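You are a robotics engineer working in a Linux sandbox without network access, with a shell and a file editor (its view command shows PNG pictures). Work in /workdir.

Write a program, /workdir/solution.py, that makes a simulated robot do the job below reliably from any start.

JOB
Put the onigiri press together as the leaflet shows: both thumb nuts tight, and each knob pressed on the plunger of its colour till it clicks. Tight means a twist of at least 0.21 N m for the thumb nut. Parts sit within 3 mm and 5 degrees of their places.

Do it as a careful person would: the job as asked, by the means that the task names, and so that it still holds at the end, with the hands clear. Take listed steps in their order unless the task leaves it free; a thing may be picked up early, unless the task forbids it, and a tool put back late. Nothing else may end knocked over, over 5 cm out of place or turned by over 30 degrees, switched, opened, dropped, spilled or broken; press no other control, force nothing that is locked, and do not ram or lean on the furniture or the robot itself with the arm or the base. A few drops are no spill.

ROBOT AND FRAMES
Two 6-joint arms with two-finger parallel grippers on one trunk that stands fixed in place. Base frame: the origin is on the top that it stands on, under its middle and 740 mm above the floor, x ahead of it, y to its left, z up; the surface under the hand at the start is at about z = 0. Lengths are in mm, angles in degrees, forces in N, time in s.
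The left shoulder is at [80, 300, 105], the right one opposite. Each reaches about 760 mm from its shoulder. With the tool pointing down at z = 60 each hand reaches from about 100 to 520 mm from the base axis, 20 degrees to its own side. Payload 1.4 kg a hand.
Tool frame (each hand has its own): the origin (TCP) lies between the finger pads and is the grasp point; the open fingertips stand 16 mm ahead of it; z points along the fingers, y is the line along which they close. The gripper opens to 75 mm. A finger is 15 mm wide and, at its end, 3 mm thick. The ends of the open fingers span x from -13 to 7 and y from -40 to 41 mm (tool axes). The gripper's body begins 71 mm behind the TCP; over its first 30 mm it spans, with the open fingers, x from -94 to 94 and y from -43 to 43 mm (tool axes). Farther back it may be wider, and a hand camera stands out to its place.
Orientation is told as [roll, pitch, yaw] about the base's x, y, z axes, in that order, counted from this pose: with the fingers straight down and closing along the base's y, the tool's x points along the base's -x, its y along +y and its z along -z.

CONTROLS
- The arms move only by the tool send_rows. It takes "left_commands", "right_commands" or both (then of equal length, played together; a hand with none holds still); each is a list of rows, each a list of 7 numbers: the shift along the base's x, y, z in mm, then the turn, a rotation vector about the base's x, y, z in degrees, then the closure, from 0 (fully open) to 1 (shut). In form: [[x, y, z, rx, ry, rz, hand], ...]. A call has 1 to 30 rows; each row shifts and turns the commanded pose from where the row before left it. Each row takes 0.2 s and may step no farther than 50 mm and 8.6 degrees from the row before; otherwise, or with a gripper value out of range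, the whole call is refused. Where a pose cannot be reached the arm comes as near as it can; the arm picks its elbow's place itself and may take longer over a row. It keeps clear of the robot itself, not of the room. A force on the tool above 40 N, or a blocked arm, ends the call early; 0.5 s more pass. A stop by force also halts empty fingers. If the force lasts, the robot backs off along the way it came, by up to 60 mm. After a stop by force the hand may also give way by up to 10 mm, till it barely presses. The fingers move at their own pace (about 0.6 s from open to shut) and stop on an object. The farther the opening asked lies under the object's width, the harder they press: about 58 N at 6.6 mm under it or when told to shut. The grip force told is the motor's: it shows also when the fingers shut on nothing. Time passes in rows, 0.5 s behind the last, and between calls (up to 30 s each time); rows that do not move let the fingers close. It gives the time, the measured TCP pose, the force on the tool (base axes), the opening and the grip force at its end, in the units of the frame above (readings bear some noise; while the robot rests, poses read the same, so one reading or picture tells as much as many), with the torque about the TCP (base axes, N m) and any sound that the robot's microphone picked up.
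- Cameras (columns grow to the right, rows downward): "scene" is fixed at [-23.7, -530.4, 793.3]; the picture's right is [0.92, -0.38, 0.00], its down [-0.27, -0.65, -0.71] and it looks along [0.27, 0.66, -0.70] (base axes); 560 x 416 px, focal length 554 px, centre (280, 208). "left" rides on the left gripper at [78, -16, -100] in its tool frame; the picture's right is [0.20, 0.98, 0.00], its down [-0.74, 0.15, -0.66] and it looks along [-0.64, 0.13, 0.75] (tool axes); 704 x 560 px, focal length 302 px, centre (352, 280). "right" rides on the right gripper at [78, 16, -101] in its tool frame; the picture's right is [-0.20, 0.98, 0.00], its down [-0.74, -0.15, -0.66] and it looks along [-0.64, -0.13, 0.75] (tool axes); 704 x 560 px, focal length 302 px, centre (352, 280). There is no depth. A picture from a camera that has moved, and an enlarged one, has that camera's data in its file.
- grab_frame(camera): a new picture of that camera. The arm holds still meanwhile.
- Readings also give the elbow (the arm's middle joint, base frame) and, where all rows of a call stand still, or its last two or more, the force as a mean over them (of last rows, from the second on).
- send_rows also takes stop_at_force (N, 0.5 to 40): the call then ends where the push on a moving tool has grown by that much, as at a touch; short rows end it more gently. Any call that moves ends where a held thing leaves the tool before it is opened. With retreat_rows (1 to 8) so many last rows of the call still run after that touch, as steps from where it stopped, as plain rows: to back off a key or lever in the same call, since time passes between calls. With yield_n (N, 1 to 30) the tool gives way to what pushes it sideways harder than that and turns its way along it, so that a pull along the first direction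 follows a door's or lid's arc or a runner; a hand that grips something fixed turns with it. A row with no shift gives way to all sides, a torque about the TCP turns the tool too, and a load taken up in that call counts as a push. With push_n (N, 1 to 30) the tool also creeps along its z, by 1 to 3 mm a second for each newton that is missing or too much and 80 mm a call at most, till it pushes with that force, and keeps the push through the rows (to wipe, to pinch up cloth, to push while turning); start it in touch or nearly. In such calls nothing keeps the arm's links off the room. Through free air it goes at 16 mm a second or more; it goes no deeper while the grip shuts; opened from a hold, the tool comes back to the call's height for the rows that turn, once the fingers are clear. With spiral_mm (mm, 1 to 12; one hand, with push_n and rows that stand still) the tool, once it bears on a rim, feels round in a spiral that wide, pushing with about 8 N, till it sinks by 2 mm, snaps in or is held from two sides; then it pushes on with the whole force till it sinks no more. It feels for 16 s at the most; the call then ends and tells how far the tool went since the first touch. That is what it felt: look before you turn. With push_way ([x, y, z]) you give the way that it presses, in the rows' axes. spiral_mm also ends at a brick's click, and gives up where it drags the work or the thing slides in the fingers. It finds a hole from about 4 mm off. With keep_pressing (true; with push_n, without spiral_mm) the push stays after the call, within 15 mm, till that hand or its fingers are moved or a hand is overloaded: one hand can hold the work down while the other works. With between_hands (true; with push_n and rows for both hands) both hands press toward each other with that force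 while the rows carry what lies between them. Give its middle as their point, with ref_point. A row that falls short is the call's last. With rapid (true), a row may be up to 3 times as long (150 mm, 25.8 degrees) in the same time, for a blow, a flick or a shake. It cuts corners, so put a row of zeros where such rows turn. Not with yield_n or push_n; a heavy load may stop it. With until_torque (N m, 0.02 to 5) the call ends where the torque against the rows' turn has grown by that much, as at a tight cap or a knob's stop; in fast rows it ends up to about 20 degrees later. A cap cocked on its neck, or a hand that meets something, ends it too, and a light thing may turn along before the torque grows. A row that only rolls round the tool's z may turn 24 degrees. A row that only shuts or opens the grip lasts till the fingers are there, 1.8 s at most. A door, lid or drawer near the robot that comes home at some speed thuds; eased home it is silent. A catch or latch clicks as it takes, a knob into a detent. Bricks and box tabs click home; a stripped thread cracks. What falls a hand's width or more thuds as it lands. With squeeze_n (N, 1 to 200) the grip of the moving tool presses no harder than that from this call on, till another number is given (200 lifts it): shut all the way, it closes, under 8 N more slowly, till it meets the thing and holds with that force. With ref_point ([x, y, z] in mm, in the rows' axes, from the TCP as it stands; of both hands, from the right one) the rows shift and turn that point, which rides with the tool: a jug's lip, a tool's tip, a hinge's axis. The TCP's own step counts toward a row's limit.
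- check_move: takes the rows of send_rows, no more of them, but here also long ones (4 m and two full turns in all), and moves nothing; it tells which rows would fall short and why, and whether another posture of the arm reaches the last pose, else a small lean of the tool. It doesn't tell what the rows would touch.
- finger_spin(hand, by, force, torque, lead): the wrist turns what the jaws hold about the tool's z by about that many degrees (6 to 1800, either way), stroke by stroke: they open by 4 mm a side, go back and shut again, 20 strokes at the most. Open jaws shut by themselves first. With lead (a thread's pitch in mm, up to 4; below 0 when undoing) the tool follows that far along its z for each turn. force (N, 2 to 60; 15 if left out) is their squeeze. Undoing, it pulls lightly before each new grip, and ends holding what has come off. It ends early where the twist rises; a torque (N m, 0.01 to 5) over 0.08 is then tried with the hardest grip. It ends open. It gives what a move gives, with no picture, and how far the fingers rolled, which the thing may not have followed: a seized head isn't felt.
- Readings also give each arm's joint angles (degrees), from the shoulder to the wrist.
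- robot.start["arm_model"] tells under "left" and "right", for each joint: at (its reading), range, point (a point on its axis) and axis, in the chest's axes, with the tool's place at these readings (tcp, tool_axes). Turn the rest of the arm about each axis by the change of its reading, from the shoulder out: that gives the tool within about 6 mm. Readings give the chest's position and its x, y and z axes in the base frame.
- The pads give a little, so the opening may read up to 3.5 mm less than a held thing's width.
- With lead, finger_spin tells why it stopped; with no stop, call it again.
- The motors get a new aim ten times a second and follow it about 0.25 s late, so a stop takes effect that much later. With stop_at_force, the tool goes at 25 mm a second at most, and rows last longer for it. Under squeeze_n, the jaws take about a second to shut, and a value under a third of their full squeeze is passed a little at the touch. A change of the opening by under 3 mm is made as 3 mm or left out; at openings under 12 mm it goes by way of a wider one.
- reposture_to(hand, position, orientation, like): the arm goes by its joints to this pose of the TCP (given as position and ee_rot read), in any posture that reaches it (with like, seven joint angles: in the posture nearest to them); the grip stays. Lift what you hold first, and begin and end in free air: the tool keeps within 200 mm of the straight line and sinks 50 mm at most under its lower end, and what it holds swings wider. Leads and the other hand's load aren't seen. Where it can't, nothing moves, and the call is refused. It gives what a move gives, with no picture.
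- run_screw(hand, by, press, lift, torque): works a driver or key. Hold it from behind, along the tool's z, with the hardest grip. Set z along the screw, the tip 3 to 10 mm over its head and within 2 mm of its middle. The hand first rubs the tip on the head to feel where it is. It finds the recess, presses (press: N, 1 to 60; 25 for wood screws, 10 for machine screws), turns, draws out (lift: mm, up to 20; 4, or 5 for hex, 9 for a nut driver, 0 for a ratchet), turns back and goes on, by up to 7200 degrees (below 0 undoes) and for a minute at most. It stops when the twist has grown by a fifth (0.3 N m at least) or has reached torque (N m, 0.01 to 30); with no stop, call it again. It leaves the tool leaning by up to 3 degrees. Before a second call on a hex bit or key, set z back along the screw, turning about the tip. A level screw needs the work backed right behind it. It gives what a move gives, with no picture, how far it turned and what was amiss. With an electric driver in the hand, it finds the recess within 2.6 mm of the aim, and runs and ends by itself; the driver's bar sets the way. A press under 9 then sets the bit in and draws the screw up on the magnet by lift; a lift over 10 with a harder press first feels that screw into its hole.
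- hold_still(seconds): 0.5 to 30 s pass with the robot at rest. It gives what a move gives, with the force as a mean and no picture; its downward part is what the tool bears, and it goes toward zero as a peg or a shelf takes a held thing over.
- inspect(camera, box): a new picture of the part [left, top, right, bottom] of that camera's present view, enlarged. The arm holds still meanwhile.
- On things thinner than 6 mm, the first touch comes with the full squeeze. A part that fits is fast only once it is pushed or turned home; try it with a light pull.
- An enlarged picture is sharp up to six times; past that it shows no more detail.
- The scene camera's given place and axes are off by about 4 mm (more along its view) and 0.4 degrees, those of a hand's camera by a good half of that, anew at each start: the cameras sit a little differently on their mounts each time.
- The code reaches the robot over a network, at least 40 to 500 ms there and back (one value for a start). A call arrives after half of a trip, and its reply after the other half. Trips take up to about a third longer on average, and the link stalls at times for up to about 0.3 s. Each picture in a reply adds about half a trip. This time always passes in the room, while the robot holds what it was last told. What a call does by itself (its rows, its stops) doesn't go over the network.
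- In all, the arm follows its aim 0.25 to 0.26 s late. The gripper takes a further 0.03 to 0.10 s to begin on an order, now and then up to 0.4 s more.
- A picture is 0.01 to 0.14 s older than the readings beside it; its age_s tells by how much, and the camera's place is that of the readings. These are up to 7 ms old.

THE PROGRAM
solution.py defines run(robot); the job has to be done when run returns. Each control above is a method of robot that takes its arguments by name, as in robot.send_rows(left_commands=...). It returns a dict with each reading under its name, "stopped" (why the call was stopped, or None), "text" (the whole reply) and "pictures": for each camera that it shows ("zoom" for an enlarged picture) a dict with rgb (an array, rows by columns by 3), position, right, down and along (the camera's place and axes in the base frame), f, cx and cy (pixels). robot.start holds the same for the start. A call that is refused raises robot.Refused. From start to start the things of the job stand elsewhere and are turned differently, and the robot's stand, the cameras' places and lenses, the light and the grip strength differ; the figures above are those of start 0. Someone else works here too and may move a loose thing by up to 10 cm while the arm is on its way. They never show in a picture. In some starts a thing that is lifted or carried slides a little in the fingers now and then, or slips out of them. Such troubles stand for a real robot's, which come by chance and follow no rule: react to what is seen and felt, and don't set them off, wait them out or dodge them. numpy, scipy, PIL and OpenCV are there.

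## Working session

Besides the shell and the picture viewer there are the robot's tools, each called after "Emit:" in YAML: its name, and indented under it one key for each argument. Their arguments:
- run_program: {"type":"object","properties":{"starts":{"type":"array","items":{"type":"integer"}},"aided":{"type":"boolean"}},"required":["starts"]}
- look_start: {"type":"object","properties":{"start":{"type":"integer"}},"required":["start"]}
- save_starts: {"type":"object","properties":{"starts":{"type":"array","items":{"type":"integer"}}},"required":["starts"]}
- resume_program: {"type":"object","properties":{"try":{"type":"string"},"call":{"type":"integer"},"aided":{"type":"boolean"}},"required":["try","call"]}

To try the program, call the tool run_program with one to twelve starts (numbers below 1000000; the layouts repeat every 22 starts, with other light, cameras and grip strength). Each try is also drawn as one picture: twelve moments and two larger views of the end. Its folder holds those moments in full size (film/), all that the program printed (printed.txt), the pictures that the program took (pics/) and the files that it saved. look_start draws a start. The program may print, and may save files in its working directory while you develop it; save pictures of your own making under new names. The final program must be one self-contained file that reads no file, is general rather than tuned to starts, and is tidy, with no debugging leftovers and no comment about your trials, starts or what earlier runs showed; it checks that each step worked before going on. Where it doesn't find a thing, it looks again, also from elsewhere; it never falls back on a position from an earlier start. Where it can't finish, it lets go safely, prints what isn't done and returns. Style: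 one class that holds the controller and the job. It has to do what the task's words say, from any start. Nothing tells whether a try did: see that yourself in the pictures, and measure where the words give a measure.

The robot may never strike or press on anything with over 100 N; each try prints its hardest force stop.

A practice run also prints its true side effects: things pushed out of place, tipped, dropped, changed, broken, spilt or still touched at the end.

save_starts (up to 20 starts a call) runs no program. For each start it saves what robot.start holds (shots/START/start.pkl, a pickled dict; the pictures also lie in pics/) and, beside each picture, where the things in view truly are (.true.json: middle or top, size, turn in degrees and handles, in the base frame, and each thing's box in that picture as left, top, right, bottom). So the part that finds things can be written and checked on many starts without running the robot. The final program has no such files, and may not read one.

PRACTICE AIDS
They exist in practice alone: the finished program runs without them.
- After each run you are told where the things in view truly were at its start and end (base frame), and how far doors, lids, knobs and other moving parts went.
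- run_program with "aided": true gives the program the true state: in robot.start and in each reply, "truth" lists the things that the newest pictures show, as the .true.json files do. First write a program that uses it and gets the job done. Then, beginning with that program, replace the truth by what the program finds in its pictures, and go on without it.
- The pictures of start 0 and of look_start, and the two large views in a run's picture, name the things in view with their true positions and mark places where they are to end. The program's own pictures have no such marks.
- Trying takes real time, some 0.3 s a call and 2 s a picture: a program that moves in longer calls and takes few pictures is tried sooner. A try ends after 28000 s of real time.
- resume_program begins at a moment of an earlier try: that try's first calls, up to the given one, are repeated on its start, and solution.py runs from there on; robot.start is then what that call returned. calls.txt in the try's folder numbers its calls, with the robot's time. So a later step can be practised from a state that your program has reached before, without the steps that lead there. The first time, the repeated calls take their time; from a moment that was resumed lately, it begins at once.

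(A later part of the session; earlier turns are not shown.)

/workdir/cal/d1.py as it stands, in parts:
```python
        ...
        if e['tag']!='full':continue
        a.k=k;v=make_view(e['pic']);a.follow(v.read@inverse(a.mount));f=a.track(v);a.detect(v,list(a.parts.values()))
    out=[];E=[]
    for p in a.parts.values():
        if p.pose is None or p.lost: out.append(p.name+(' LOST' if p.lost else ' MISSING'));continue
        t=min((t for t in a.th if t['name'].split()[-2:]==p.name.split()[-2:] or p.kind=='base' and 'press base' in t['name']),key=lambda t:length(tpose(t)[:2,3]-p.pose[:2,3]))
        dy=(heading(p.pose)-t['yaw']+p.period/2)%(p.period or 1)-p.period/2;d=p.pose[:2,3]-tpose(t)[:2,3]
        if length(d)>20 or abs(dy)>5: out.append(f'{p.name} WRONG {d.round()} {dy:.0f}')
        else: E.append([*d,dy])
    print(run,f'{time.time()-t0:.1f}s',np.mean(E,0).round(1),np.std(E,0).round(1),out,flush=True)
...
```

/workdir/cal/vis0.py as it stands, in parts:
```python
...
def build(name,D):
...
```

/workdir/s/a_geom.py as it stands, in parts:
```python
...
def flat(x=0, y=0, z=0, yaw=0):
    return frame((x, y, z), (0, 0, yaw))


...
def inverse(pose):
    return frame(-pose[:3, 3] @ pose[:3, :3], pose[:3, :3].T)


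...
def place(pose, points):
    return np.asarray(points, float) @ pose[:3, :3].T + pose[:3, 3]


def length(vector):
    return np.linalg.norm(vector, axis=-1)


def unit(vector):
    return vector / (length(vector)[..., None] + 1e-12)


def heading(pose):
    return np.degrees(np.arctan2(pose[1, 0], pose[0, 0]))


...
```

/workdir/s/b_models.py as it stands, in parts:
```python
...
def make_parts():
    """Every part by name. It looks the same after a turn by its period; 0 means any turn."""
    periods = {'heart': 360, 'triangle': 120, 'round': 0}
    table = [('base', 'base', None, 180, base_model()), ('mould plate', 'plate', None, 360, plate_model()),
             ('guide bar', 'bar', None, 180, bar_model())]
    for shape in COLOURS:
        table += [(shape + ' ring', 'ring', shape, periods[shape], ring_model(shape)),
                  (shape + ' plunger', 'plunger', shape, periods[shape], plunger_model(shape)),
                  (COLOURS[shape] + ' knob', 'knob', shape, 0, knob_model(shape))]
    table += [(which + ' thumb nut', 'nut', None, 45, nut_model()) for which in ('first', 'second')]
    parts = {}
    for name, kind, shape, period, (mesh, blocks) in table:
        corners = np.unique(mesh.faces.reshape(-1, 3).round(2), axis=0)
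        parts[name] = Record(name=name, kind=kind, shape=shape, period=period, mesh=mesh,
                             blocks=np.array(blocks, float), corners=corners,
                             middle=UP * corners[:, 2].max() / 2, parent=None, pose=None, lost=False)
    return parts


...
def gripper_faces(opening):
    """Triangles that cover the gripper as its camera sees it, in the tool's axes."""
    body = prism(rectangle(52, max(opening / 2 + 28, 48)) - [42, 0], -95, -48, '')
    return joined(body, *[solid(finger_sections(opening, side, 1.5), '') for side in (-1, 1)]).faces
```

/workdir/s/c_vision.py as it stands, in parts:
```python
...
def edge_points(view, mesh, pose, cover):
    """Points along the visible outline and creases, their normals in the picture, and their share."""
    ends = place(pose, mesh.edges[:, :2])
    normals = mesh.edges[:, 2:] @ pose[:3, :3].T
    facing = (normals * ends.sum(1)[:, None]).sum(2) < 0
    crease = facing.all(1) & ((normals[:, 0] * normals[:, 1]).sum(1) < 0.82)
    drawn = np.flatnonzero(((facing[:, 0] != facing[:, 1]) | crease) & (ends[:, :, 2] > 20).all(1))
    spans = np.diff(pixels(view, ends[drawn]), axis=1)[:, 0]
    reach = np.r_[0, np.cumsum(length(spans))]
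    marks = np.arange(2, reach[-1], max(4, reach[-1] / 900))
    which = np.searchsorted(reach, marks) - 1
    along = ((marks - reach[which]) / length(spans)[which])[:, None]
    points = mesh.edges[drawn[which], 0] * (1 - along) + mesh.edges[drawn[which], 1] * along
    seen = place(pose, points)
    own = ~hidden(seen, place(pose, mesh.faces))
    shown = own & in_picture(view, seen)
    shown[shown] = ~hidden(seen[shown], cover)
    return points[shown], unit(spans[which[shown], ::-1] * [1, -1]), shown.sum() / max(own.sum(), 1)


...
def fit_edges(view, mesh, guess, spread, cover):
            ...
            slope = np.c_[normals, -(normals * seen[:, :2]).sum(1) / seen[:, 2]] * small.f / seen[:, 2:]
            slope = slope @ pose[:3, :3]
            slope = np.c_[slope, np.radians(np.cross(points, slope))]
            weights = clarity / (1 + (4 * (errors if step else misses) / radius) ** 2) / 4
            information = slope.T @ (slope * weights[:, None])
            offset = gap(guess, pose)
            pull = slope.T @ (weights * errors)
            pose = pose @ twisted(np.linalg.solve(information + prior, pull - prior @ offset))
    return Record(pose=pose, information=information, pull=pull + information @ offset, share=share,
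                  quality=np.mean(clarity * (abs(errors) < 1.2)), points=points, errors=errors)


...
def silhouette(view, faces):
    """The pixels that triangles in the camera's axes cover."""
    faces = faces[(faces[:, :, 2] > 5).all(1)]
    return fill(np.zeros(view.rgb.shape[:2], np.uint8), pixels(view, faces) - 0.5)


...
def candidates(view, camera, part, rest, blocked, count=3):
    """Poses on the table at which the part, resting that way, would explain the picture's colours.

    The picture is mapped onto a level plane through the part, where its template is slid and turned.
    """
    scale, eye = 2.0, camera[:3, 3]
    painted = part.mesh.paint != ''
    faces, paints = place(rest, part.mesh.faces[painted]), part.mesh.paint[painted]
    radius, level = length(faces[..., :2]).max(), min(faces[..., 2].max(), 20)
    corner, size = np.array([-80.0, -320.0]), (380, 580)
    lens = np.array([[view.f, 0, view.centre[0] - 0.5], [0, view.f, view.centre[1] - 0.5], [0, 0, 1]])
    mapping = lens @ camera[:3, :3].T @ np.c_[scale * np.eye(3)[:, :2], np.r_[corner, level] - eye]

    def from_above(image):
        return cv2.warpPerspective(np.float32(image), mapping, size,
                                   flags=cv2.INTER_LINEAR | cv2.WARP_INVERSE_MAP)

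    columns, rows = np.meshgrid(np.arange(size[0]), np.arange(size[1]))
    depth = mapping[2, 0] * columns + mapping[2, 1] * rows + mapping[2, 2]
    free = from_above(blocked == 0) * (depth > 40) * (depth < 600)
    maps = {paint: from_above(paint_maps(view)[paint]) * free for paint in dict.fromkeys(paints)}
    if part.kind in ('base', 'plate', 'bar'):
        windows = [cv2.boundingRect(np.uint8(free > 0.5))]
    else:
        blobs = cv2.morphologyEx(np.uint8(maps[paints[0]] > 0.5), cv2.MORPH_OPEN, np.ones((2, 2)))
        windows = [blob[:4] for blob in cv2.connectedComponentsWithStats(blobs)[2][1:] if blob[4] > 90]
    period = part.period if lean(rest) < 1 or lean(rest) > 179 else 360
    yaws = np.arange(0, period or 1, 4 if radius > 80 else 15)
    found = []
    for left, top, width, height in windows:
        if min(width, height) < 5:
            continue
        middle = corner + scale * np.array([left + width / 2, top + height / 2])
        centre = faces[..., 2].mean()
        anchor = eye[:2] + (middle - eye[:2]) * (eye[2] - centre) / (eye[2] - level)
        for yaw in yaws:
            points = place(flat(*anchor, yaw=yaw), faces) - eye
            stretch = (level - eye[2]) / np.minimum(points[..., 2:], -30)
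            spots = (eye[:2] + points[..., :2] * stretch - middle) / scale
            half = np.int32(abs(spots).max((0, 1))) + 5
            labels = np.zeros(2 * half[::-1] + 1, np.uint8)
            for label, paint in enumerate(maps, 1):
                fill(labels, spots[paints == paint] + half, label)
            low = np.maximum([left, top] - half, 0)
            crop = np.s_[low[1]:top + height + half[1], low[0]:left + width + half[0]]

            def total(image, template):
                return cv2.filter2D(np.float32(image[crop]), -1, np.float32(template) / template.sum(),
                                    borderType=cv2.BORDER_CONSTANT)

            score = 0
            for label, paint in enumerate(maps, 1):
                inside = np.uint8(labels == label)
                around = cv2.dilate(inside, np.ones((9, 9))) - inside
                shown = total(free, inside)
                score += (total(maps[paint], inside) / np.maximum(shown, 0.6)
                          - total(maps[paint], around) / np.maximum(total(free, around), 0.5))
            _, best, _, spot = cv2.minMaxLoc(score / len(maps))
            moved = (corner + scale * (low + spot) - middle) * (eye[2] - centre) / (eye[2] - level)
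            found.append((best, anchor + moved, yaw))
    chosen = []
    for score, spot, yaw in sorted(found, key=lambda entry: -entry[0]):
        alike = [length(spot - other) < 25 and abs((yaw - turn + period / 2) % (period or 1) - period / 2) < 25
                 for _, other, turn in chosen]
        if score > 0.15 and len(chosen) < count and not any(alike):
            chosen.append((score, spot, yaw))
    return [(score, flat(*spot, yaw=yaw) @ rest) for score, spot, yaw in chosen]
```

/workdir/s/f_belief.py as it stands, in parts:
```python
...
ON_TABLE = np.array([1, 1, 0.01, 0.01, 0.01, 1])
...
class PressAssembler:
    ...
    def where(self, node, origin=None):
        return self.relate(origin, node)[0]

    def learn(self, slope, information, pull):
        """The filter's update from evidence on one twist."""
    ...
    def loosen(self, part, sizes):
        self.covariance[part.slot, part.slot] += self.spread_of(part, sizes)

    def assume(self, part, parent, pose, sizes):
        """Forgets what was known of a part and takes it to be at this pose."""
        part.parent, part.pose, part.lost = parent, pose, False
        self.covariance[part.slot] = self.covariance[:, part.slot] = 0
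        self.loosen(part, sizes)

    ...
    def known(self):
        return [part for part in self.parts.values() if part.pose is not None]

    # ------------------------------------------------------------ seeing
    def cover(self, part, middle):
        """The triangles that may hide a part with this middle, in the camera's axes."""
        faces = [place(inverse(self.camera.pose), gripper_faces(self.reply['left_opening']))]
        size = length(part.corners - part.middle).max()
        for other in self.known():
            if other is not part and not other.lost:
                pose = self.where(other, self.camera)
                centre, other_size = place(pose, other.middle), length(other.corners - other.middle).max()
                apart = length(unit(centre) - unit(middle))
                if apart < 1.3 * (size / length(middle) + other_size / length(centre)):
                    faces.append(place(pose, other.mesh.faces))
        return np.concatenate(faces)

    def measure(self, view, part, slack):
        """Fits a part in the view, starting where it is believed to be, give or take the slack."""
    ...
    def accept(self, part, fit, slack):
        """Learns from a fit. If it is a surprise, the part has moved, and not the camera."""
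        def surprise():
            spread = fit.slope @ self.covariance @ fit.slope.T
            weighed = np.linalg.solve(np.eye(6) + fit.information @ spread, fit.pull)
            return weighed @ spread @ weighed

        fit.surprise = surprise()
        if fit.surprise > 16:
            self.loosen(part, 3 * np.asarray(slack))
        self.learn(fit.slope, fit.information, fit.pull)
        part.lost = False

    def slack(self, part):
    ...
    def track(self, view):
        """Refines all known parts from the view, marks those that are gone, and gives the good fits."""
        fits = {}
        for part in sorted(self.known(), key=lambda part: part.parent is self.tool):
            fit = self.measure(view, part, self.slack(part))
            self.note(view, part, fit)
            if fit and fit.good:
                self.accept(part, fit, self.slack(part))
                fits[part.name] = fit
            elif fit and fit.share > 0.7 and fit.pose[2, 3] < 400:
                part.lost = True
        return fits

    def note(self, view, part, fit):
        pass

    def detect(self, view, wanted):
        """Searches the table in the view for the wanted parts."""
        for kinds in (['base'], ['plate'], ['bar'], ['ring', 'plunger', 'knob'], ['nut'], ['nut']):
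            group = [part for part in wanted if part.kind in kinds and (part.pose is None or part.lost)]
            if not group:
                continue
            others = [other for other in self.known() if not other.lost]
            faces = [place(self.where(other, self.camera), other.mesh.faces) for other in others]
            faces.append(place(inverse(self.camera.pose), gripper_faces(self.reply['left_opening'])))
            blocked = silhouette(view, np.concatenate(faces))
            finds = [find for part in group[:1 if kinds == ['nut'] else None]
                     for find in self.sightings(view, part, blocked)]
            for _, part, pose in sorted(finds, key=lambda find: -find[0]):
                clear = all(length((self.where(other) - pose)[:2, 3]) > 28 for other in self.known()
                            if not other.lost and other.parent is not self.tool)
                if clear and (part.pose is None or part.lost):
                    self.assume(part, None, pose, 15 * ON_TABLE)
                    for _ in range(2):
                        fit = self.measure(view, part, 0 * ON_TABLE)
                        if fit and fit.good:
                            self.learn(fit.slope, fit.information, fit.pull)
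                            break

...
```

```bash
cd /workdir && cat > cal/d2.py <<'E'
import pickle,numpy as np
R=pickle.load(open('/tmp/rows1.pkl','rb'))+pickle.load(open('/tmp/rows13.pkl','rb'))
for kind in ['base','plate','bar','ring','plunger','knob','nut']:
    for lab,sel in [('trk',lambda r:r[3] is None and r[4]<15),('true',lambda r:r[3] is not None and r[4]<15),('false',lambda r:r[3] is not None and r[4]>=15)]:
        a=np.array([[r[3] or 0,*r[5:]] for r in R if kind in r[2] and sel(r) and r[7]>.3])
        if len(a): print(kind.ljust(7),lab.ljust(5),str(len(a)).ljust(4),*[n+str(np.percentile(a[:,i],[0,10,50,90,100]).round(2)) for i,n in enumerate(['con','q','col'])])
for r in R:
    if r[2]=='base' and r[0] in('13','6') or 'bar' in r[2] and r[0] in('3','16') or r[2]=='heart ring' and r[0]=='16' or 'nut' in r[2] and r[0] in('11','16') and r[4]<15: print(r[:3],np.round([x or 0 for x in r[3:]],2))
E
python3 cal/d2.py
```

```text
base    trk   19   con[0. 0. 0. 0. 0.] q[0.62 0.63 0.73 0.83 0.87] col[0.97 0.97 0.99 1.   1.  ]
base    true  24   con[0.37 0.53 0.86 0.9  0.94] q[0.07 0.17 0.7  0.85 0.9 ] col[0.7  0.87 0.98 0.99 1.  ]
base    false 72   con[0.17 0.34 0.48 0.66 0.88] q[0.07 0.09 0.2  0.36 0.72] col[0.25 0.4  0.76 0.91 0.98]
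plate   trk   33   con[0. 0. 0. 0. 0.] q[0.73 0.75 0.8  0.85 0.92] col[0.81 0.9  0.95 0.99 0.99]
plate   true  35   con[0.28 0.3  0.36 0.84 0.87] q[0.27 0.38 0.75 0.84 0.9 ] col[0.41 0.58 0.91 0.97 1.  ]
plate   false 89   con[0.16 0.18 0.23 0.31 0.49] q[0.04 0.08 0.18 0.35 0.86] col[0.02 0.11 0.32 0.66 0.96]
bar     trk   15   con[0. 0. 0. 0. 0.] q[0.77 0.79 0.82 0.87 0.88] col[0.49 0.63 0.77 0.92 0.94]
bar     true  12   con[0.3  0.32 0.47 0.58 0.61] q[0.71 0.72 0.78 0.85 0.87] col[0.53 0.6  0.73 0.9  0.94]
bar     false 145  con[0.16 0.19 0.29 0.41 0.56] q[0.01 0.06 0.24 0.54 0.79] col[0.13 0.28 0.47 0.73 0.96]
ring    trk   46   con[0. 0. 0. 0. 0.] q[0.45 0.58 0.72 0.84 0.91] col[0.78 0.88 0.96 0.99 1.  ]
ring    true  94   con[0.3  0.52 0.78 0.89 0.93] q[0.18 0.24 0.55 0.83 0.95] col[0.62 0.79 0.93 0.99 1.  ]
ring    false 115  con[0.19 0.25 0.35 0.55 0.93] q[0.06 0.12 0.25 0.38 0.68] col[0.04 0.23 0.46 0.69 0.99]
plunger trk   57   con[0. 0. 0. 0. 0.] q[0.68 0.72 0.81 0.89 0.97] col[0.92 0.97 0.99 1.   1.  ]
plunger true  109  con[0.27 0.48 0.81 0.89 0.94] q[0.15 0.32 0.6  0.84 0.93] col[0.45 0.73 0.95 1.   1.  ]
plunger false 155  con[0.16 0.29 0.45 0.64 0.76] q[0.08 0.14 0.21 0.38 0.68] col[0.09 0.28 0.58 0.87 1.  ]
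knob    trk   61   con[0. 0. 0. 0. 0.] q[0.44 0.6  0.71 0.8  0.86] col[0.31 0.79 0.97 0.99 1.  ]
knob    true  39   con[0.55 0.72 0.87 0.91 0.94] q[0.29 0.63 0.73 0.84 0.88] col[0.59 0.87 0.97 0.99 1.  ]
knob    false 103  con[0.17 0.32 0.48 0.68 0.82] q[0.06 0.18 0.26 0.39 0.71] col[0.   0.27 0.6  0.87 1.  ]
nut     trk   47   con[0. 0. 0. 0. 0.] q[0.37 0.61 0.73 0.79 0.84] col[0.63 0.68 0.93 0.98 1.  ]
nut     true  24   con[0.48 0.54 0.8  0.89 0.89] q[0.45 0.52 0.66 0.78 0.85] col[0.75 0.88 0.96 1.   1.  ]
nut     false 266  con[0.23 0.38 0.56 0.7  0.89] q[0.   0.1  0.22 0.37 0.71] col[0.19 0.49 0.77 0.96 0.99]
('3', 0, 'guide bar') [3.2000e-01 4.4134e+02 3.2000e-01 5.3000e-01 7.7000e-01 1.6700e+02
 3.5554e+02]
('3', 0, 'guide bar') [3.1000e-01 4.0334e+02 2.7000e-01 5.6000e-01 6.2000e-01 1.2800e+02
 3.7197e+02]
('3', 0, 'guide bar') [2.9000e-01 4.6688e+02 1.5000e-01 2.1000e-01 6.8000e-01 1.3900e+02
 3.7439e+02]
('3', 1, 'guide bar') [3.2000e-01 5.9418e+02 7.0000e-02 3.8000e-01 1.0000e+00 8.4000e+01
 5.0745e+02]
('3', 1, 'guide bar') [3.1000e-01 4.6439e+02 3.0000e-01 6.3000e-01 7.6000e-01 2.8300e+02
 2.8014e+02]
('3', 1, 'guide bar') [2.6000e-01 6.1387e+02 6.0000e-02 4.0000e-01 6.6000e-01 6.4000e+01
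 5.2823e+02]
('3', 2, 'guide bar') [3.0000e-01 4.7350e+01 5.5000e-01 5.0000e-01 6.3000e-01 1.3300e+02
 4.1293e+02]
('3', 2, 'guide bar') [1.6000e-01 6.2800e+01 2.7000e-01 4.6000e-01 5.9000e-01 1.2600e+02
 4.0868e+02]
('3', 2, 'guide bar') [1.6000e-01 1.2778e+02 1.2000e-01 2.3000e-01 6.4000e-01 1.1300e+02
 3.6195e+02]
('3', 6, 'guide bar') [  0.    60.35   0.63   0.57   0.94 263.   333.43]
('3', 7, 'guide bar') [  0.    60.84   0.62   0.56   1.   239.   345.17]
('3', 8, 'guide bar') [  0.    61.08   0.41   0.38   0.4  273.   229.65]
('6', 0, 'base') [  0.62   7.3    0.71   0.98   0.45 377.   255.72]
('6', 0, 'base') [5.0000e-01 7.5490e+01 2.6000e-01 9.7000e-01 4.5000e-01 2.9300e+02
 3.0183e+02]
('6', 0, 'base') [  0.39  53.32   0.31   0.91   0.31 263.   216.34]
('6', 1, 'base') [  0.92   2.09   0.9    0.99   0.55 275.   344.47]
('6', 1, 'base') [5.9000e-01 4.3170e+01 2.3000e-01 8.4000e-01 5.3000e-01 2.5100e+02
 3.6092e+02]
('6', 1, 'base') [4.7000e-01 3.5806e+02 2.8000e-01 5.1000e-01 3.0000e-01 1.9300e+02
 3.2042e+02]
('6', 2, 'base') [  0.87   1.54   0.87   0.99   0.57 377.   297.18]
('6', 2, 'base') [5.8000e-01 4.2450e+01 2.9000e-01 8.4000e-01 6.0000e-01 3.6300e+02
 3.0861e+02]
('6', 2, 'base') [4.2000e-01 3.3410e+01 1.7000e-01 6.6000e-01 7.0000e-01 4.1800e+02
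 3.1651e+02]
('6', 3, 'base') [5.2000e-01 4.0631e+02 3.3000e-01 8.8000e-01 5.7000e-01 2.5100e+02
 4.2525e+02]
('6', 3, 'base') [4.1000e-01 4.1853e+02 2.1000e-01 8.9000e-01 5.6000e-01 2.4800e+02
 4.3142e+02]
('6', 3, 'base') [3.7000e-01 5.0688e+02 2.1000e-01 8.5000e-01 4.8000e-01 1.6500e+02
 4.9715e+02]
('6', 5, 'base') [5.7000e-01 4.3680e+02 3.4000e-01 9.6000e-01 7.2000e-01 2.7800e+02
 4.2707e+02]
('6', 5, 'base') [4.7000e-01 6.2889e+02 2.1000e-01 8.8000e-01 5.8000e-01 1.7700e+02
 4.8677e+02]
('6', 5, 'base') [4.3000e-01 6.7046e+02 2.3000e-01 8.2000e-01 5.5000e-01 1.5900e+02
 5.1020e+02]
('6', 6, 'base') [5.5000e-01 6.5180e+02 3.0000e-01 7.7000e-01 6.7000e-01 2.7000e+02
 3.9689e+02]
('6', 6, 'base') [4.5000e-01 5.3709e+02 2.0000e-01 5.3000e-01 4.3000e-01 1.3700e+02
 4.5393e+02]
('6', 6, 'base') [4.4000e-01 6.4003e+02 1.3000e-01 8.8000e-01 5.4000e-01 2.5200e+02
 3.7829e+02]
('6', 7, 'base') [  0.88   3.63   0.83   1.     0.44 367.   214.29]
('6', 7, 'base') [6.3000e-01 3.8240e+01 9.0000e-02 7.0000e-01 7.4000e-01 5.7100e+02
 2.3803e+02]
('6', 7, 'base') [4.8000e-01 5.1490e+01 9.0000e-02 8.5000e-01 4.9000e-01 4.0600e+02
 2.2073e+02]
('6', 8, 'base') [  0.34  42.94   0.3    0.64   0.2  165.   184.89]
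('6', 8, 'base') [3.4000e-01 1.0515e+02 1.6000e-01 4.0000e-01 4.1000e-01 3.4200e+02
 2.2687e+02]
('6', 8, 'base') [3.4000e-01 1.2660e+01 2.8000e-01 9.0000e-01 9.0000e-02 7.1000e+01
 1.6522e+02]
('11', 1, 'first thumb nut') [  0.85   7.24   0.78   0.95   1.    47.   395.48]
('11', 8, 'first thumb nut') [  0.     6.06   0.79   0.97   1.    38.   367.94]
('13', 0, 'base') [  0.87   0.44   0.57   0.96   0.5  423.   259.41]
('13', 0, 'base') [6.6000e-01 4.6520e+01 1.5000e-01 7.3000e-01 4.9000e-01 3.5600e+02
 2.8282e+02]
('13', 0, 'base') [3.7000e-01 5.2190e+01 1.2000e-01 6.2000e-01 5.9000e-01 4.1900e+02
 2.9376e+02]
('13', 1, 'base') [  0.91   2.01   0.74   0.97   0.53 231.   350.68]
('13', 1, 'base') [6.2000e-01 4.4240e+01 2.2000e-01 8.1000e-01 5.6000e-01 2.2700e+02
 3.6474e+02]
('13', 1, 'base') [5.7000e-01 2.8300e+01 1.9000e-01 8.0000e-01 5.6000e-01 2.4300e+02
 3.5073e+02]
('13', 2, 'base') [  0.88  33.02   0.72   0.91   0.46 278.   313.25]
('13', 2, 'base') [5.8000e-01 1.4480e+01 2.2000e-01 8.7000e-01 5.5000e-01 3.4900e+02
 3.0747e+02]
('13', 2, 'base') [4.1000e-01 7.5320e+01 1.4000e-01 4.2000e-01 7.5000e-01 3.7700e+02
 3.4742e+02]
('13', 3, 'base') [5.6000e-01 4.0517e+02 2.7000e-01 8.9000e-01 5.5000e-01 2.4500e+02
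 4.2257e+02]
('13', 3, 'base') [5.4000e-01 4.7444e+02 3.5000e-01 8.5000e-01 4.7000e-01 1.7200e+02
 4.6987e+02]
('13', 3, 'base') [4.4000e-01 4.4809e+02 2.2000e-01 8.7000e-01 4.1000e-01 1.6500e+02
 4.5257e+02]
('13', 5, 'base') [5.9000e-01 4.4217e+02 3.6000e-01 9.8000e-01 7.0000e-01 2.7000e+02
 4.3142e+02]
('13', 5, 'base') [5.3000e-01 6.4580e+02 2.5000e-01 6.5000e-01 8.4000e-01 2.1700e+02
 5.4205e+02]
('13', 5, 'base') [4.8000e-01 6.3726e+02 1.9000e-01 8.3000e-01 5.8000e-01 1.7400e+02
 4.9096e+02]
('13', 6, 'base') [6.6000e-01 6.5393e+02 2.5000e-01 7.3000e-01 6.5000e-01 2.6300e+02
 3.9025e+02]
('13', 6, 'base') [5.0000e-01 6.4613e+02 1.2000e-01 8.5000e-01 5.3000e-01 2.4900e+02
 3.7837e+02]
('13', 6, 'base') [4.4000e-01 6.5439e+02 9.0000e-02 4.9000e-01 8.2000e-01 3.1900e+02
 4.0554e+02]
('13', 7, 'base') [  0.9    2.12   0.69   0.99   0.53 442.   219.69]
('13', 7, 'base') [6.100e-01 3.782e+01 7.000e-02 7.100e-01 8.400e-01 6.480e+02 2.422e+02]
('13', 7, 'base') [4.100e-01 3.114e+01 7.000e-02 8.300e-01 5.300e-01 4.120e+02 2.235e+02]
('13', 8, 'base') [  0.25 108.91   0.31   0.61   0.18 144.   175.67]
('13', 8, 'base') [2.5000e-01 1.5800e+00 5.9000e-01 1.0000e+00 6.0000e-02 5.2000e+01
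 1.5884e+02]
('13', 8, 'base') [2.5000e-01 1.0029e+02 1.4000e-01 3.2000e-01 4.8000e-01 3.6400e+02
 2.4042e+02]
('16', 0, 'guide bar') [3.8000e-01 4.0184e+02 2.2000e-01 7.4000e-01 9.5000e-01 2.6100e+02
 2.9465e+02]
('16', 0, 'guide bar') [3.0000e-01 4.0079e+02 2.1000e-01 3.0000e-01 6.3000e-01 1.4900e+02
 3.2386e+02]
('16', 0, 'guide bar') [3.0000e-01 3.7868e+02 3.0000e-02 8.2000e-01 1.0000e+00 1.2300e+02
 4.5364e+02]
('16', 0, 'heart ring') [6.5000e-01 3.5739e+02 1.5000e-01 5.8000e-01 6.5000e-01 1.5500e+02
 2.1794e+02]
('16', 0, 'heart ring') [5.9000e-01 3.5233e+02 1.6000e-01 5.6000e-01 5.8000e-01 1.4300e+02
 2.1835e+02]
('16', 0, 'heart ring') [5.8000e-01 3.5733e+02 1.8000e-01 6.8000e-01 6.5000e-01 1.5800e+02
 2.1873e+02]
('16', 1, 'guide bar') [  0.41 377.75   0.52   0.65   0.78 210.   320.79]
('16', 1, 'guide bar') [3.7000e-01 4.0526e+02 7.0000e-02 7.4000e-01 7.0000e-01 1.2200e+02
 3.7870e+02]
('16', 1, 'guide bar') [3.7000e-01 4.4151e+02 2.0000e-01 6.8000e-01 7.6000e-01 1.6500e+02
 3.7129e+02]
('16', 1, 'heart ring') [6.1000e-01 3.3893e+02 2.7000e-01 7.1000e-01 7.1000e-01 8.7000e+01
 3.0780e+02]
('16', 1, 'heart ring') [5.9000e-01 3.3900e+02 2.2000e-01 9.1000e-01 6.6000e-01 7.7000e+01
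 3.2363e+02]
('16', 1, 'heart ring') [  0.57 388.77   0.44   0.57   0.71  58.   405.97]
('16', 1, 'first thumb nut') [  0.71   7.57   0.53   1.     1.    69.   253.72]
('16', 1, 'first thumb nut') [  0.48   4.67   0.55   1.     0.43  25.   199.72]
('16', 1, 'second thumb nut') [  0.49   4.6    0.52   1.     0.43  25.   199.68]
('16', 2, 'guide bar') [0.0000e+00 3.7870e+02 9.4000e-01 2.7000e-01 6.0000e-02 3.2000e+01
 2.1886e+02]
('16', 2, 'first thumb nut') [  0.     7.67   0.74   0.98   1.    45.   326.81]
('16', 2, 'heart ring') [2.6000e-01 3.8045e+02 2.0000e-01 3.8000e-01 6.8000e-01 7.2000e+01
 3.5534e+02]
('16', 2, 'heart ring') [2.6000e-01 3.7145e+02 1.9000e-01 2.3000e-01 6.7000e-01 6.5000e+01
 3.6446e+02]
('16', 2, 'heart ring') [2.5000e-01 3.7560e+02 2.7000e-01 3.4000e-01 7.3000e-01 7.6000e+01
 3.5181e+02]
('16', 2, 'second thumb nut') [  0.54   4.85   0.45   1.     0.38  34.   196.04]
('16', 2, 'second thumb nut') [  0.54   4.85   0.45   1.     0.38  34.   196.04]
('16', 3, 'first thumb nut') [  0.     8.83   0.64   1.     1.    58.   286.53]
('16', 3, 'heart ring') [  0.93  16.51   0.68   0.99   0.61  50.   422.56]
('16', 3, 'heart ring') [  0.91   9.44   0.69   0.97   0.53  45.   421.12]
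('16', 3, 'heart ring') [  0.9   14.89   0.61   0.97   0.55  44.   417.74]
('16', 5, 'heart ring') [  0.    13.06   0.45   0.97   1.   101.   352.33]
('16', 6, 'heart ring') [  0.    11.47   0.51   0.97   1.   144.   297.97]
('16', 7, 'guide bar') [0.0000e+00 3.8029e+02 5.9000e-01 7.6000e-01 3.2000e-01 2.8900e+02
 1.7844e+02]
('16', 8, 'guide bar') [0.0000e+00 3.8032e+02 1.5000e-01 8.6000e-01 2.8000e-01 1.4200e+02
 1.8522e+02]
```

```bash
cd /workdir
python3 - <<'E'
import re
s=open('s/c_vision.py').read()
s=s.replace('''    return points[shown], unit(spans[which[shown], ::-1] * [1, -1]), shown.sum() / max(own.sum(), 1)
''','''    share = (seen[shown, 2] ** 2).sum() / max((seen[own, 2] ** 2).sum(), 1)
    return points[shown], unit(spans[which[shown], ::-1] * [1, -1]), share
''')
s=s.replace('''    return Record(pose=pose, information=information, pull=pull + information @ offset, share=share,
                  quality=np.mean(clarity * (abs(errors) < 1.2)), points=points, errors=errors)
''','''    found = clarity * (abs(errors) < 1.2)
    thirds = np.array_split(found[np.argsort(points[:, 0])], 3)
    return Record(pose=pose, information=information, pull=pull + information @ offset, share=share,
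                  quality=0.7 * found.mean() + 0.3 * min(map(np.mean, thirds)), points=points, errors=errors)
''')
s=s.replace('''    scale, eye = 2.0, camera[:3, 3]
    painted = part.mesh.paint != \'\'
''','''    scale, eye = 4 if part.kind in ('base', 'bar') else 2, camera[:3, 3]
    painted = ~np.isin(part.mesh.paint, ['', 'grey'] if part.kind == 'plate' else [''])
''')
s=s.replace("corner, size = np.array([-80.0, -320.0]), (380, 580)","corner, size = np.array([-80.0, -320.0]), (760 // scale, 1160 // scale)")
s=s.replace('''    if part.kind in ('base', 'plate', 'bar'):
        windows = [cv2.boundingRect(np.uint8(free > 0.5))]
    else:
        blobs = cv2.morphologyEx(np.uint8(maps[paints[0]] > 0.5), cv2.MORPH_OPEN, np.ones((2, 2)))
''','''    if part.kind in ('base', 'bar'):
        windows = [cv2.boundingRect(np.uint8(free > 0.5))]
    else:
        central = maps[paints[len(paints) // 2]]
        blobs = cv2.morphologyEx(np.uint8(central > 0.5), cv2.MORPH_OPEN, np.ones((2, 2)))
''')
s=s.replace("yaws = np.arange(0, period or 1, 4 if radius > 80 else 15)","yaws = np.arange(0, period or 1, 4 if radius > 100 else 8 if radius > 60 else 15)")
s=s.replace("around = cv2.dilate(inside, np.ones((9, 9))) - inside","around = cv2.dilate(inside, np.ones((16 // scale + 1,) * 2)) - inside")
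s=s.replace('''            low = np.maximum([left, top] - half, 0)
            crop = np.s_[low[1]:top + height + half[1], low[0]:left + width + half[0]]

''','''            low = np.maximum([left, top] - half, 0)
            crop = np.s_[low[1]:top + height + half[1], low[0]:left + width + half[0]]

''')
s=s.replace("if score > 0.15 and len(chosen) < count and not any(alike):","if score > (0.25 if part.kind == 'bar' else 0.5) and len(chosen) < count and not any(alike):")
open('s/c_vision.py','w').write(s)
s=open('s/b_models.py').read()
s=s.replace("parent=None, pose=None, lost=False)","parent=None, pose=None, sure=False,\n                             score=0)")
open('s/b_models.py','w').write(s)
s=open('s/f_belief.py').read()
s=s.replace("part.parent, part.pose, part.lost = parent, pose, False","part.parent, part.pose = parent, pose")
s=s.replace('''        return [part for part in self.parts.values() if part.pose is not None]
''','''        return [part for part in self.parts.values() if part.sure]
''')
s=s.replace("if other is not part and not other.lost:","if other is not part:")
s=s.replace('''        self.learn(fit.slope, fit.information, fit.pull)
        part.lost = False
''','''        self.learn(fit.slope, fit.information, fit.pull)
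''')
s=s.replace("                part.lost = True\n","                part.sure, part.score = False, 0\n")
i=s.index("    def detect(self")
s=s[:i]+'''    def detect(self, view):
        """Searches the table in the view for the parts that are not known for sure."""
        for kinds in (['base'], ['plate'], ['bar'], ['ring', 'plunger', 'knob', 'nut']):
            wanted = [part for part in self.parts.values() if part.kind in kinds and not part.sure]
            if not wanted:
                continue
            faces = [place(self.where(part, self.camera), part.mesh.faces) for part in self.known()]
            faces.append(place(inverse(self.camera.pose), gripper_faces(self.reply['left_opening'])))
            blocked = silhouette(view, np.concatenate(faces))
            finds = [find for part in {(part.kind, part.shape): part for part in wanted}.values()
                     for find in self.sightings(view, part, blocked)]
            for find in sorted(finds, key=lambda find: -find.score):
                def near(part):
                    return part.pose is not None and length((self.where(part) - find.pose)[:2, 3]) < 28

                twins = [part for part in wanted
                         if (part.kind, part.shape) == (find.part.kind, find.part.shape) and not part.sure]
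                rivals = [part for part in self.parts.values() if near(part) and part.parent is None]
                if not twins or any(part.sure or part.score > find.score for part in rivals):
                    continue
                part = min(twins, key=lambda part: (not near(part), part.score))
                if find.score > part.score or find.sure:
                    self.assume(part, None, find.pose, 4 * ON_TABLE)
                    part.score = find.score
                    fit = self.measure(view, part, 0 * ON_TABLE) if find.sure else None
                    if fit and fit.good:
                        self.loosen(part, 20 * ON_TABLE)
                        self.learn(fit.slope, fit.information, fit.pull)
                        part.sure = True

    def sightings(self, view, part, blocked):
        """The places on the table where the view shows this part, each with a score."""
        before, covariance = dict(vars(part)), self.covariance.copy()
        camera, finds = self.where(self.camera), []
        for contrast, pose in candidates(view, camera, part, np.eye(4), blocked):
            self.assume(part, None, pose, 5 * ON_TABLE)
            fit = self.measure(view, part, 0 * ON_TABLE)
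            self.note(view, part, fit, contrast)
            if fit and fit.good:
                seen = place(camera @ fit.pose, part.middle) - camera[:3, 3]
                middle = camera[:3, 3] + seen * (place(pose, part.middle)[2] - camera[2, 3]) / seen[2]
                whole = fit.share > (0.5 if part.kind == 'base' else 0.88)
                finds.append(Record(part=part, pose=flat(*middle[:2], yaw=heading(camera @ fit.pose)),
                                    score=(fit.quality + contrast) * (0.5 + 0.5 * fit.share),
                                    sure=whole and fit.quality > 0.6 and len(fit.points) > 45))
        vars(part).update(before)
        self.covariance = covariance
        return finds

'''
open('s/f_belief.py','w').write(s)
s=open('cal/d1.py').read()
s=s.replace("a.detect(v,list(a.parts.values()))","a.detect(v)").replace("if p.pose is None or p.lost: out.append(p.name+(' LOST' if p.lost else ' MISSING'));continue","if p.pose is None: out.append(p.name+' MISSING');continue\n        if not p.sure: out.append(p.name+' hint')")
s=s.replace("abs(dy)>5:","abs(dy)>5 and p.kind!='nut':").replace("E.append([*d,dy])","E.append([*d,dy*(p.kind!='nut')])")
open('cal/d1.py','w').write(s)
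s=open('cal/d2.py').read();open('cal/d2.py','w').write(s[:s.index('for r in R:\n')].replace('r[7]>.3','r[7]>(.5 if kind=="base" else .88)'))
E
python3 cal/d1.py 1 3 5 6 7 11 & python3 cal/d1.py 13 16 18 19 21 24; wait; python3 cal/d2.py
```

```text
1 14.6s [ 3.3 -1.3  0.2] [0.6 0.7 0.3] []
13 20.4s [ 1.1 -0.5  0.1] [0.3 0.6 0.5] ['first thumb nut hint']
3 15.8s [-5.7 -1.8  0.1] [0.9 3.6 0.4] ['green knob hint', 'second thumb nut hint']
16 16.8s [-5.5 -2.8  0. ] [0.9 0.8 0.4] ['triangle plunger hint', 'first thumb nut hint', 'second thumb nut MISSING']
5 11.3s [-5.7  0.2  0.4] [0.8 0.6 0.3] []
18 19.9s [-8.6 -1.2  0.2] [0.9 1.  0.3] ['round plunger hint', 'first thumb nut hint']
6 18.1s [-1.8  2.8  0.5] [1.8 1.2 0.4] ['triangle ring hint']
19 15.4s [ 6.8 -1.9  0. ] [0.7 0.9 0.5] []
7 14.7s [-2.1 -0.7  0. ] [1.  3.3 0.3] ['pink knob hint', 'second thumb nut hint']
11 15.8s [3.5 5.6 0.4] [4.1 0.7 0.4] ['pink knob hint', 'second thumb nut MISSING']
21 21.7s [ 1.1 -1.   0.2] [0.8 1.  0.6] ['round plunger hint', 'green knob hint', 'second thumb nut MISSING']
24 16.5s [-3.7  0.8  0. ] [0.9 0.6 1. ] ['triangle ring hint', 'triangle plunger hint']
base    trk   27   con[0. 0. 0. 0. 0.] q[0.57 0.62 0.71 0.85 0.91] col[0.97 0.98 0.99 1.   1.  ]
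base    true  16   con[0.53 0.62 0.84 0.89 0.95] q[0.17 0.54 0.67 0.76 0.84] col[0.85 0.96 0.98 1.   1.  ]
base    false 14   con[0.51 0.55 0.6  0.77 0.85] q[0.09 0.09 0.19 0.51 0.63] col[0.54 0.57 0.8  0.94 0.95]
plate   trk   6    con[0. 0. 0. 0. 0.] q[0.76 0.76 0.8  0.81 0.81] col[0.92 0.93 0.96 0.97 0.97]
plate   true  12   con[0.81 0.82 0.87 0.91 0.92] q[0.75 0.77 0.82 0.87 0.9 ] col[0.9  0.93 0.96 0.98 0.98]
bar     trk   5    con[0. 0. 0. 0. 0.] q[0.76 0.79 0.87 0.9  0.91] col[0.49 0.55 0.68 0.79 0.82]
bar     true  12   con[0.43 0.5  0.55 0.65 0.66] q[0.73 0.77 0.84 0.88 0.88] col[0.6  0.62 0.76 0.91 0.94]
bar     false 16   con[0.25 0.26 0.3  0.48 0.63] q[0.01 0.02 0.11 0.27 0.42] col[0.24 0.46 0.66 0.86 0.96]
ring    trk   25   con[0. 0. 0. 0. 0.] q[0.54 0.66 0.74 0.84 0.89] col[0.83 0.92 0.97 0.99 1.  ]
ring    true  84   con[0.51 0.61 0.81 0.89 0.93] q[0.18 0.25 0.52 0.81 0.87] col[0.64 0.79 0.92 0.98 1.  ]
ring    false 5    con[0.52 0.53 0.53 0.53 0.53] q[0.14 0.15 0.22 0.31 0.35] col[0.46 0.51 0.58 0.72 0.79]
plunger trk   36   con[0. 0. 0. 0. 0.] q[0.64 0.69 0.81 0.85 0.92] col[0.92 0.97 0.99 1.   1.  ]
plunger true  75   con[0.56 0.69 0.82 0.88 0.91] q[0.2  0.32 0.61 0.82 0.97] col[0.59 0.87 0.96 1.   1.  ]
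plunger false 23   con[0.51 0.52 0.55 0.63 0.76] q[0.09 0.12 0.14 0.25 0.3 ] col[0.27 0.35 0.61 0.67 0.71]
knob    trk   38   con[0. 0. 0. 0. 0.] q[0.54 0.6  0.7  0.79 0.85] col[0.66 0.77 0.97 0.99 1.  ]
knob    true  38   con[0.54 0.84 0.88 0.91 0.93] q[0.53 0.6  0.72 0.78 0.85] col[0.59 0.92 0.98 0.99 1.  ]
knob    false 62   con[0.5  0.54 0.6  0.67 0.82] q[0.06 0.14 0.23 0.37 0.66] col[0.43 0.52 0.73 0.91 1.  ]
nut     trk   25   con[0. 0. 0. 0. 0.] q[0.55 0.63 0.72 0.77 0.81] col[0.66 0.71 0.92 0.97 0.99]
nut     true  31   con[0.55 0.66 0.81 0.86 0.9 ] q[0.38 0.56 0.68 0.76 0.82] col[0.7  0.87 0.93 0.99 1.  ]
nut     false 76   con[0.5  0.52 0.6  0.71 0.84] q[0.03 0.08 0.18 0.35 0.68] col[0.31 0.64 0.83 0.95 1.  ]
```

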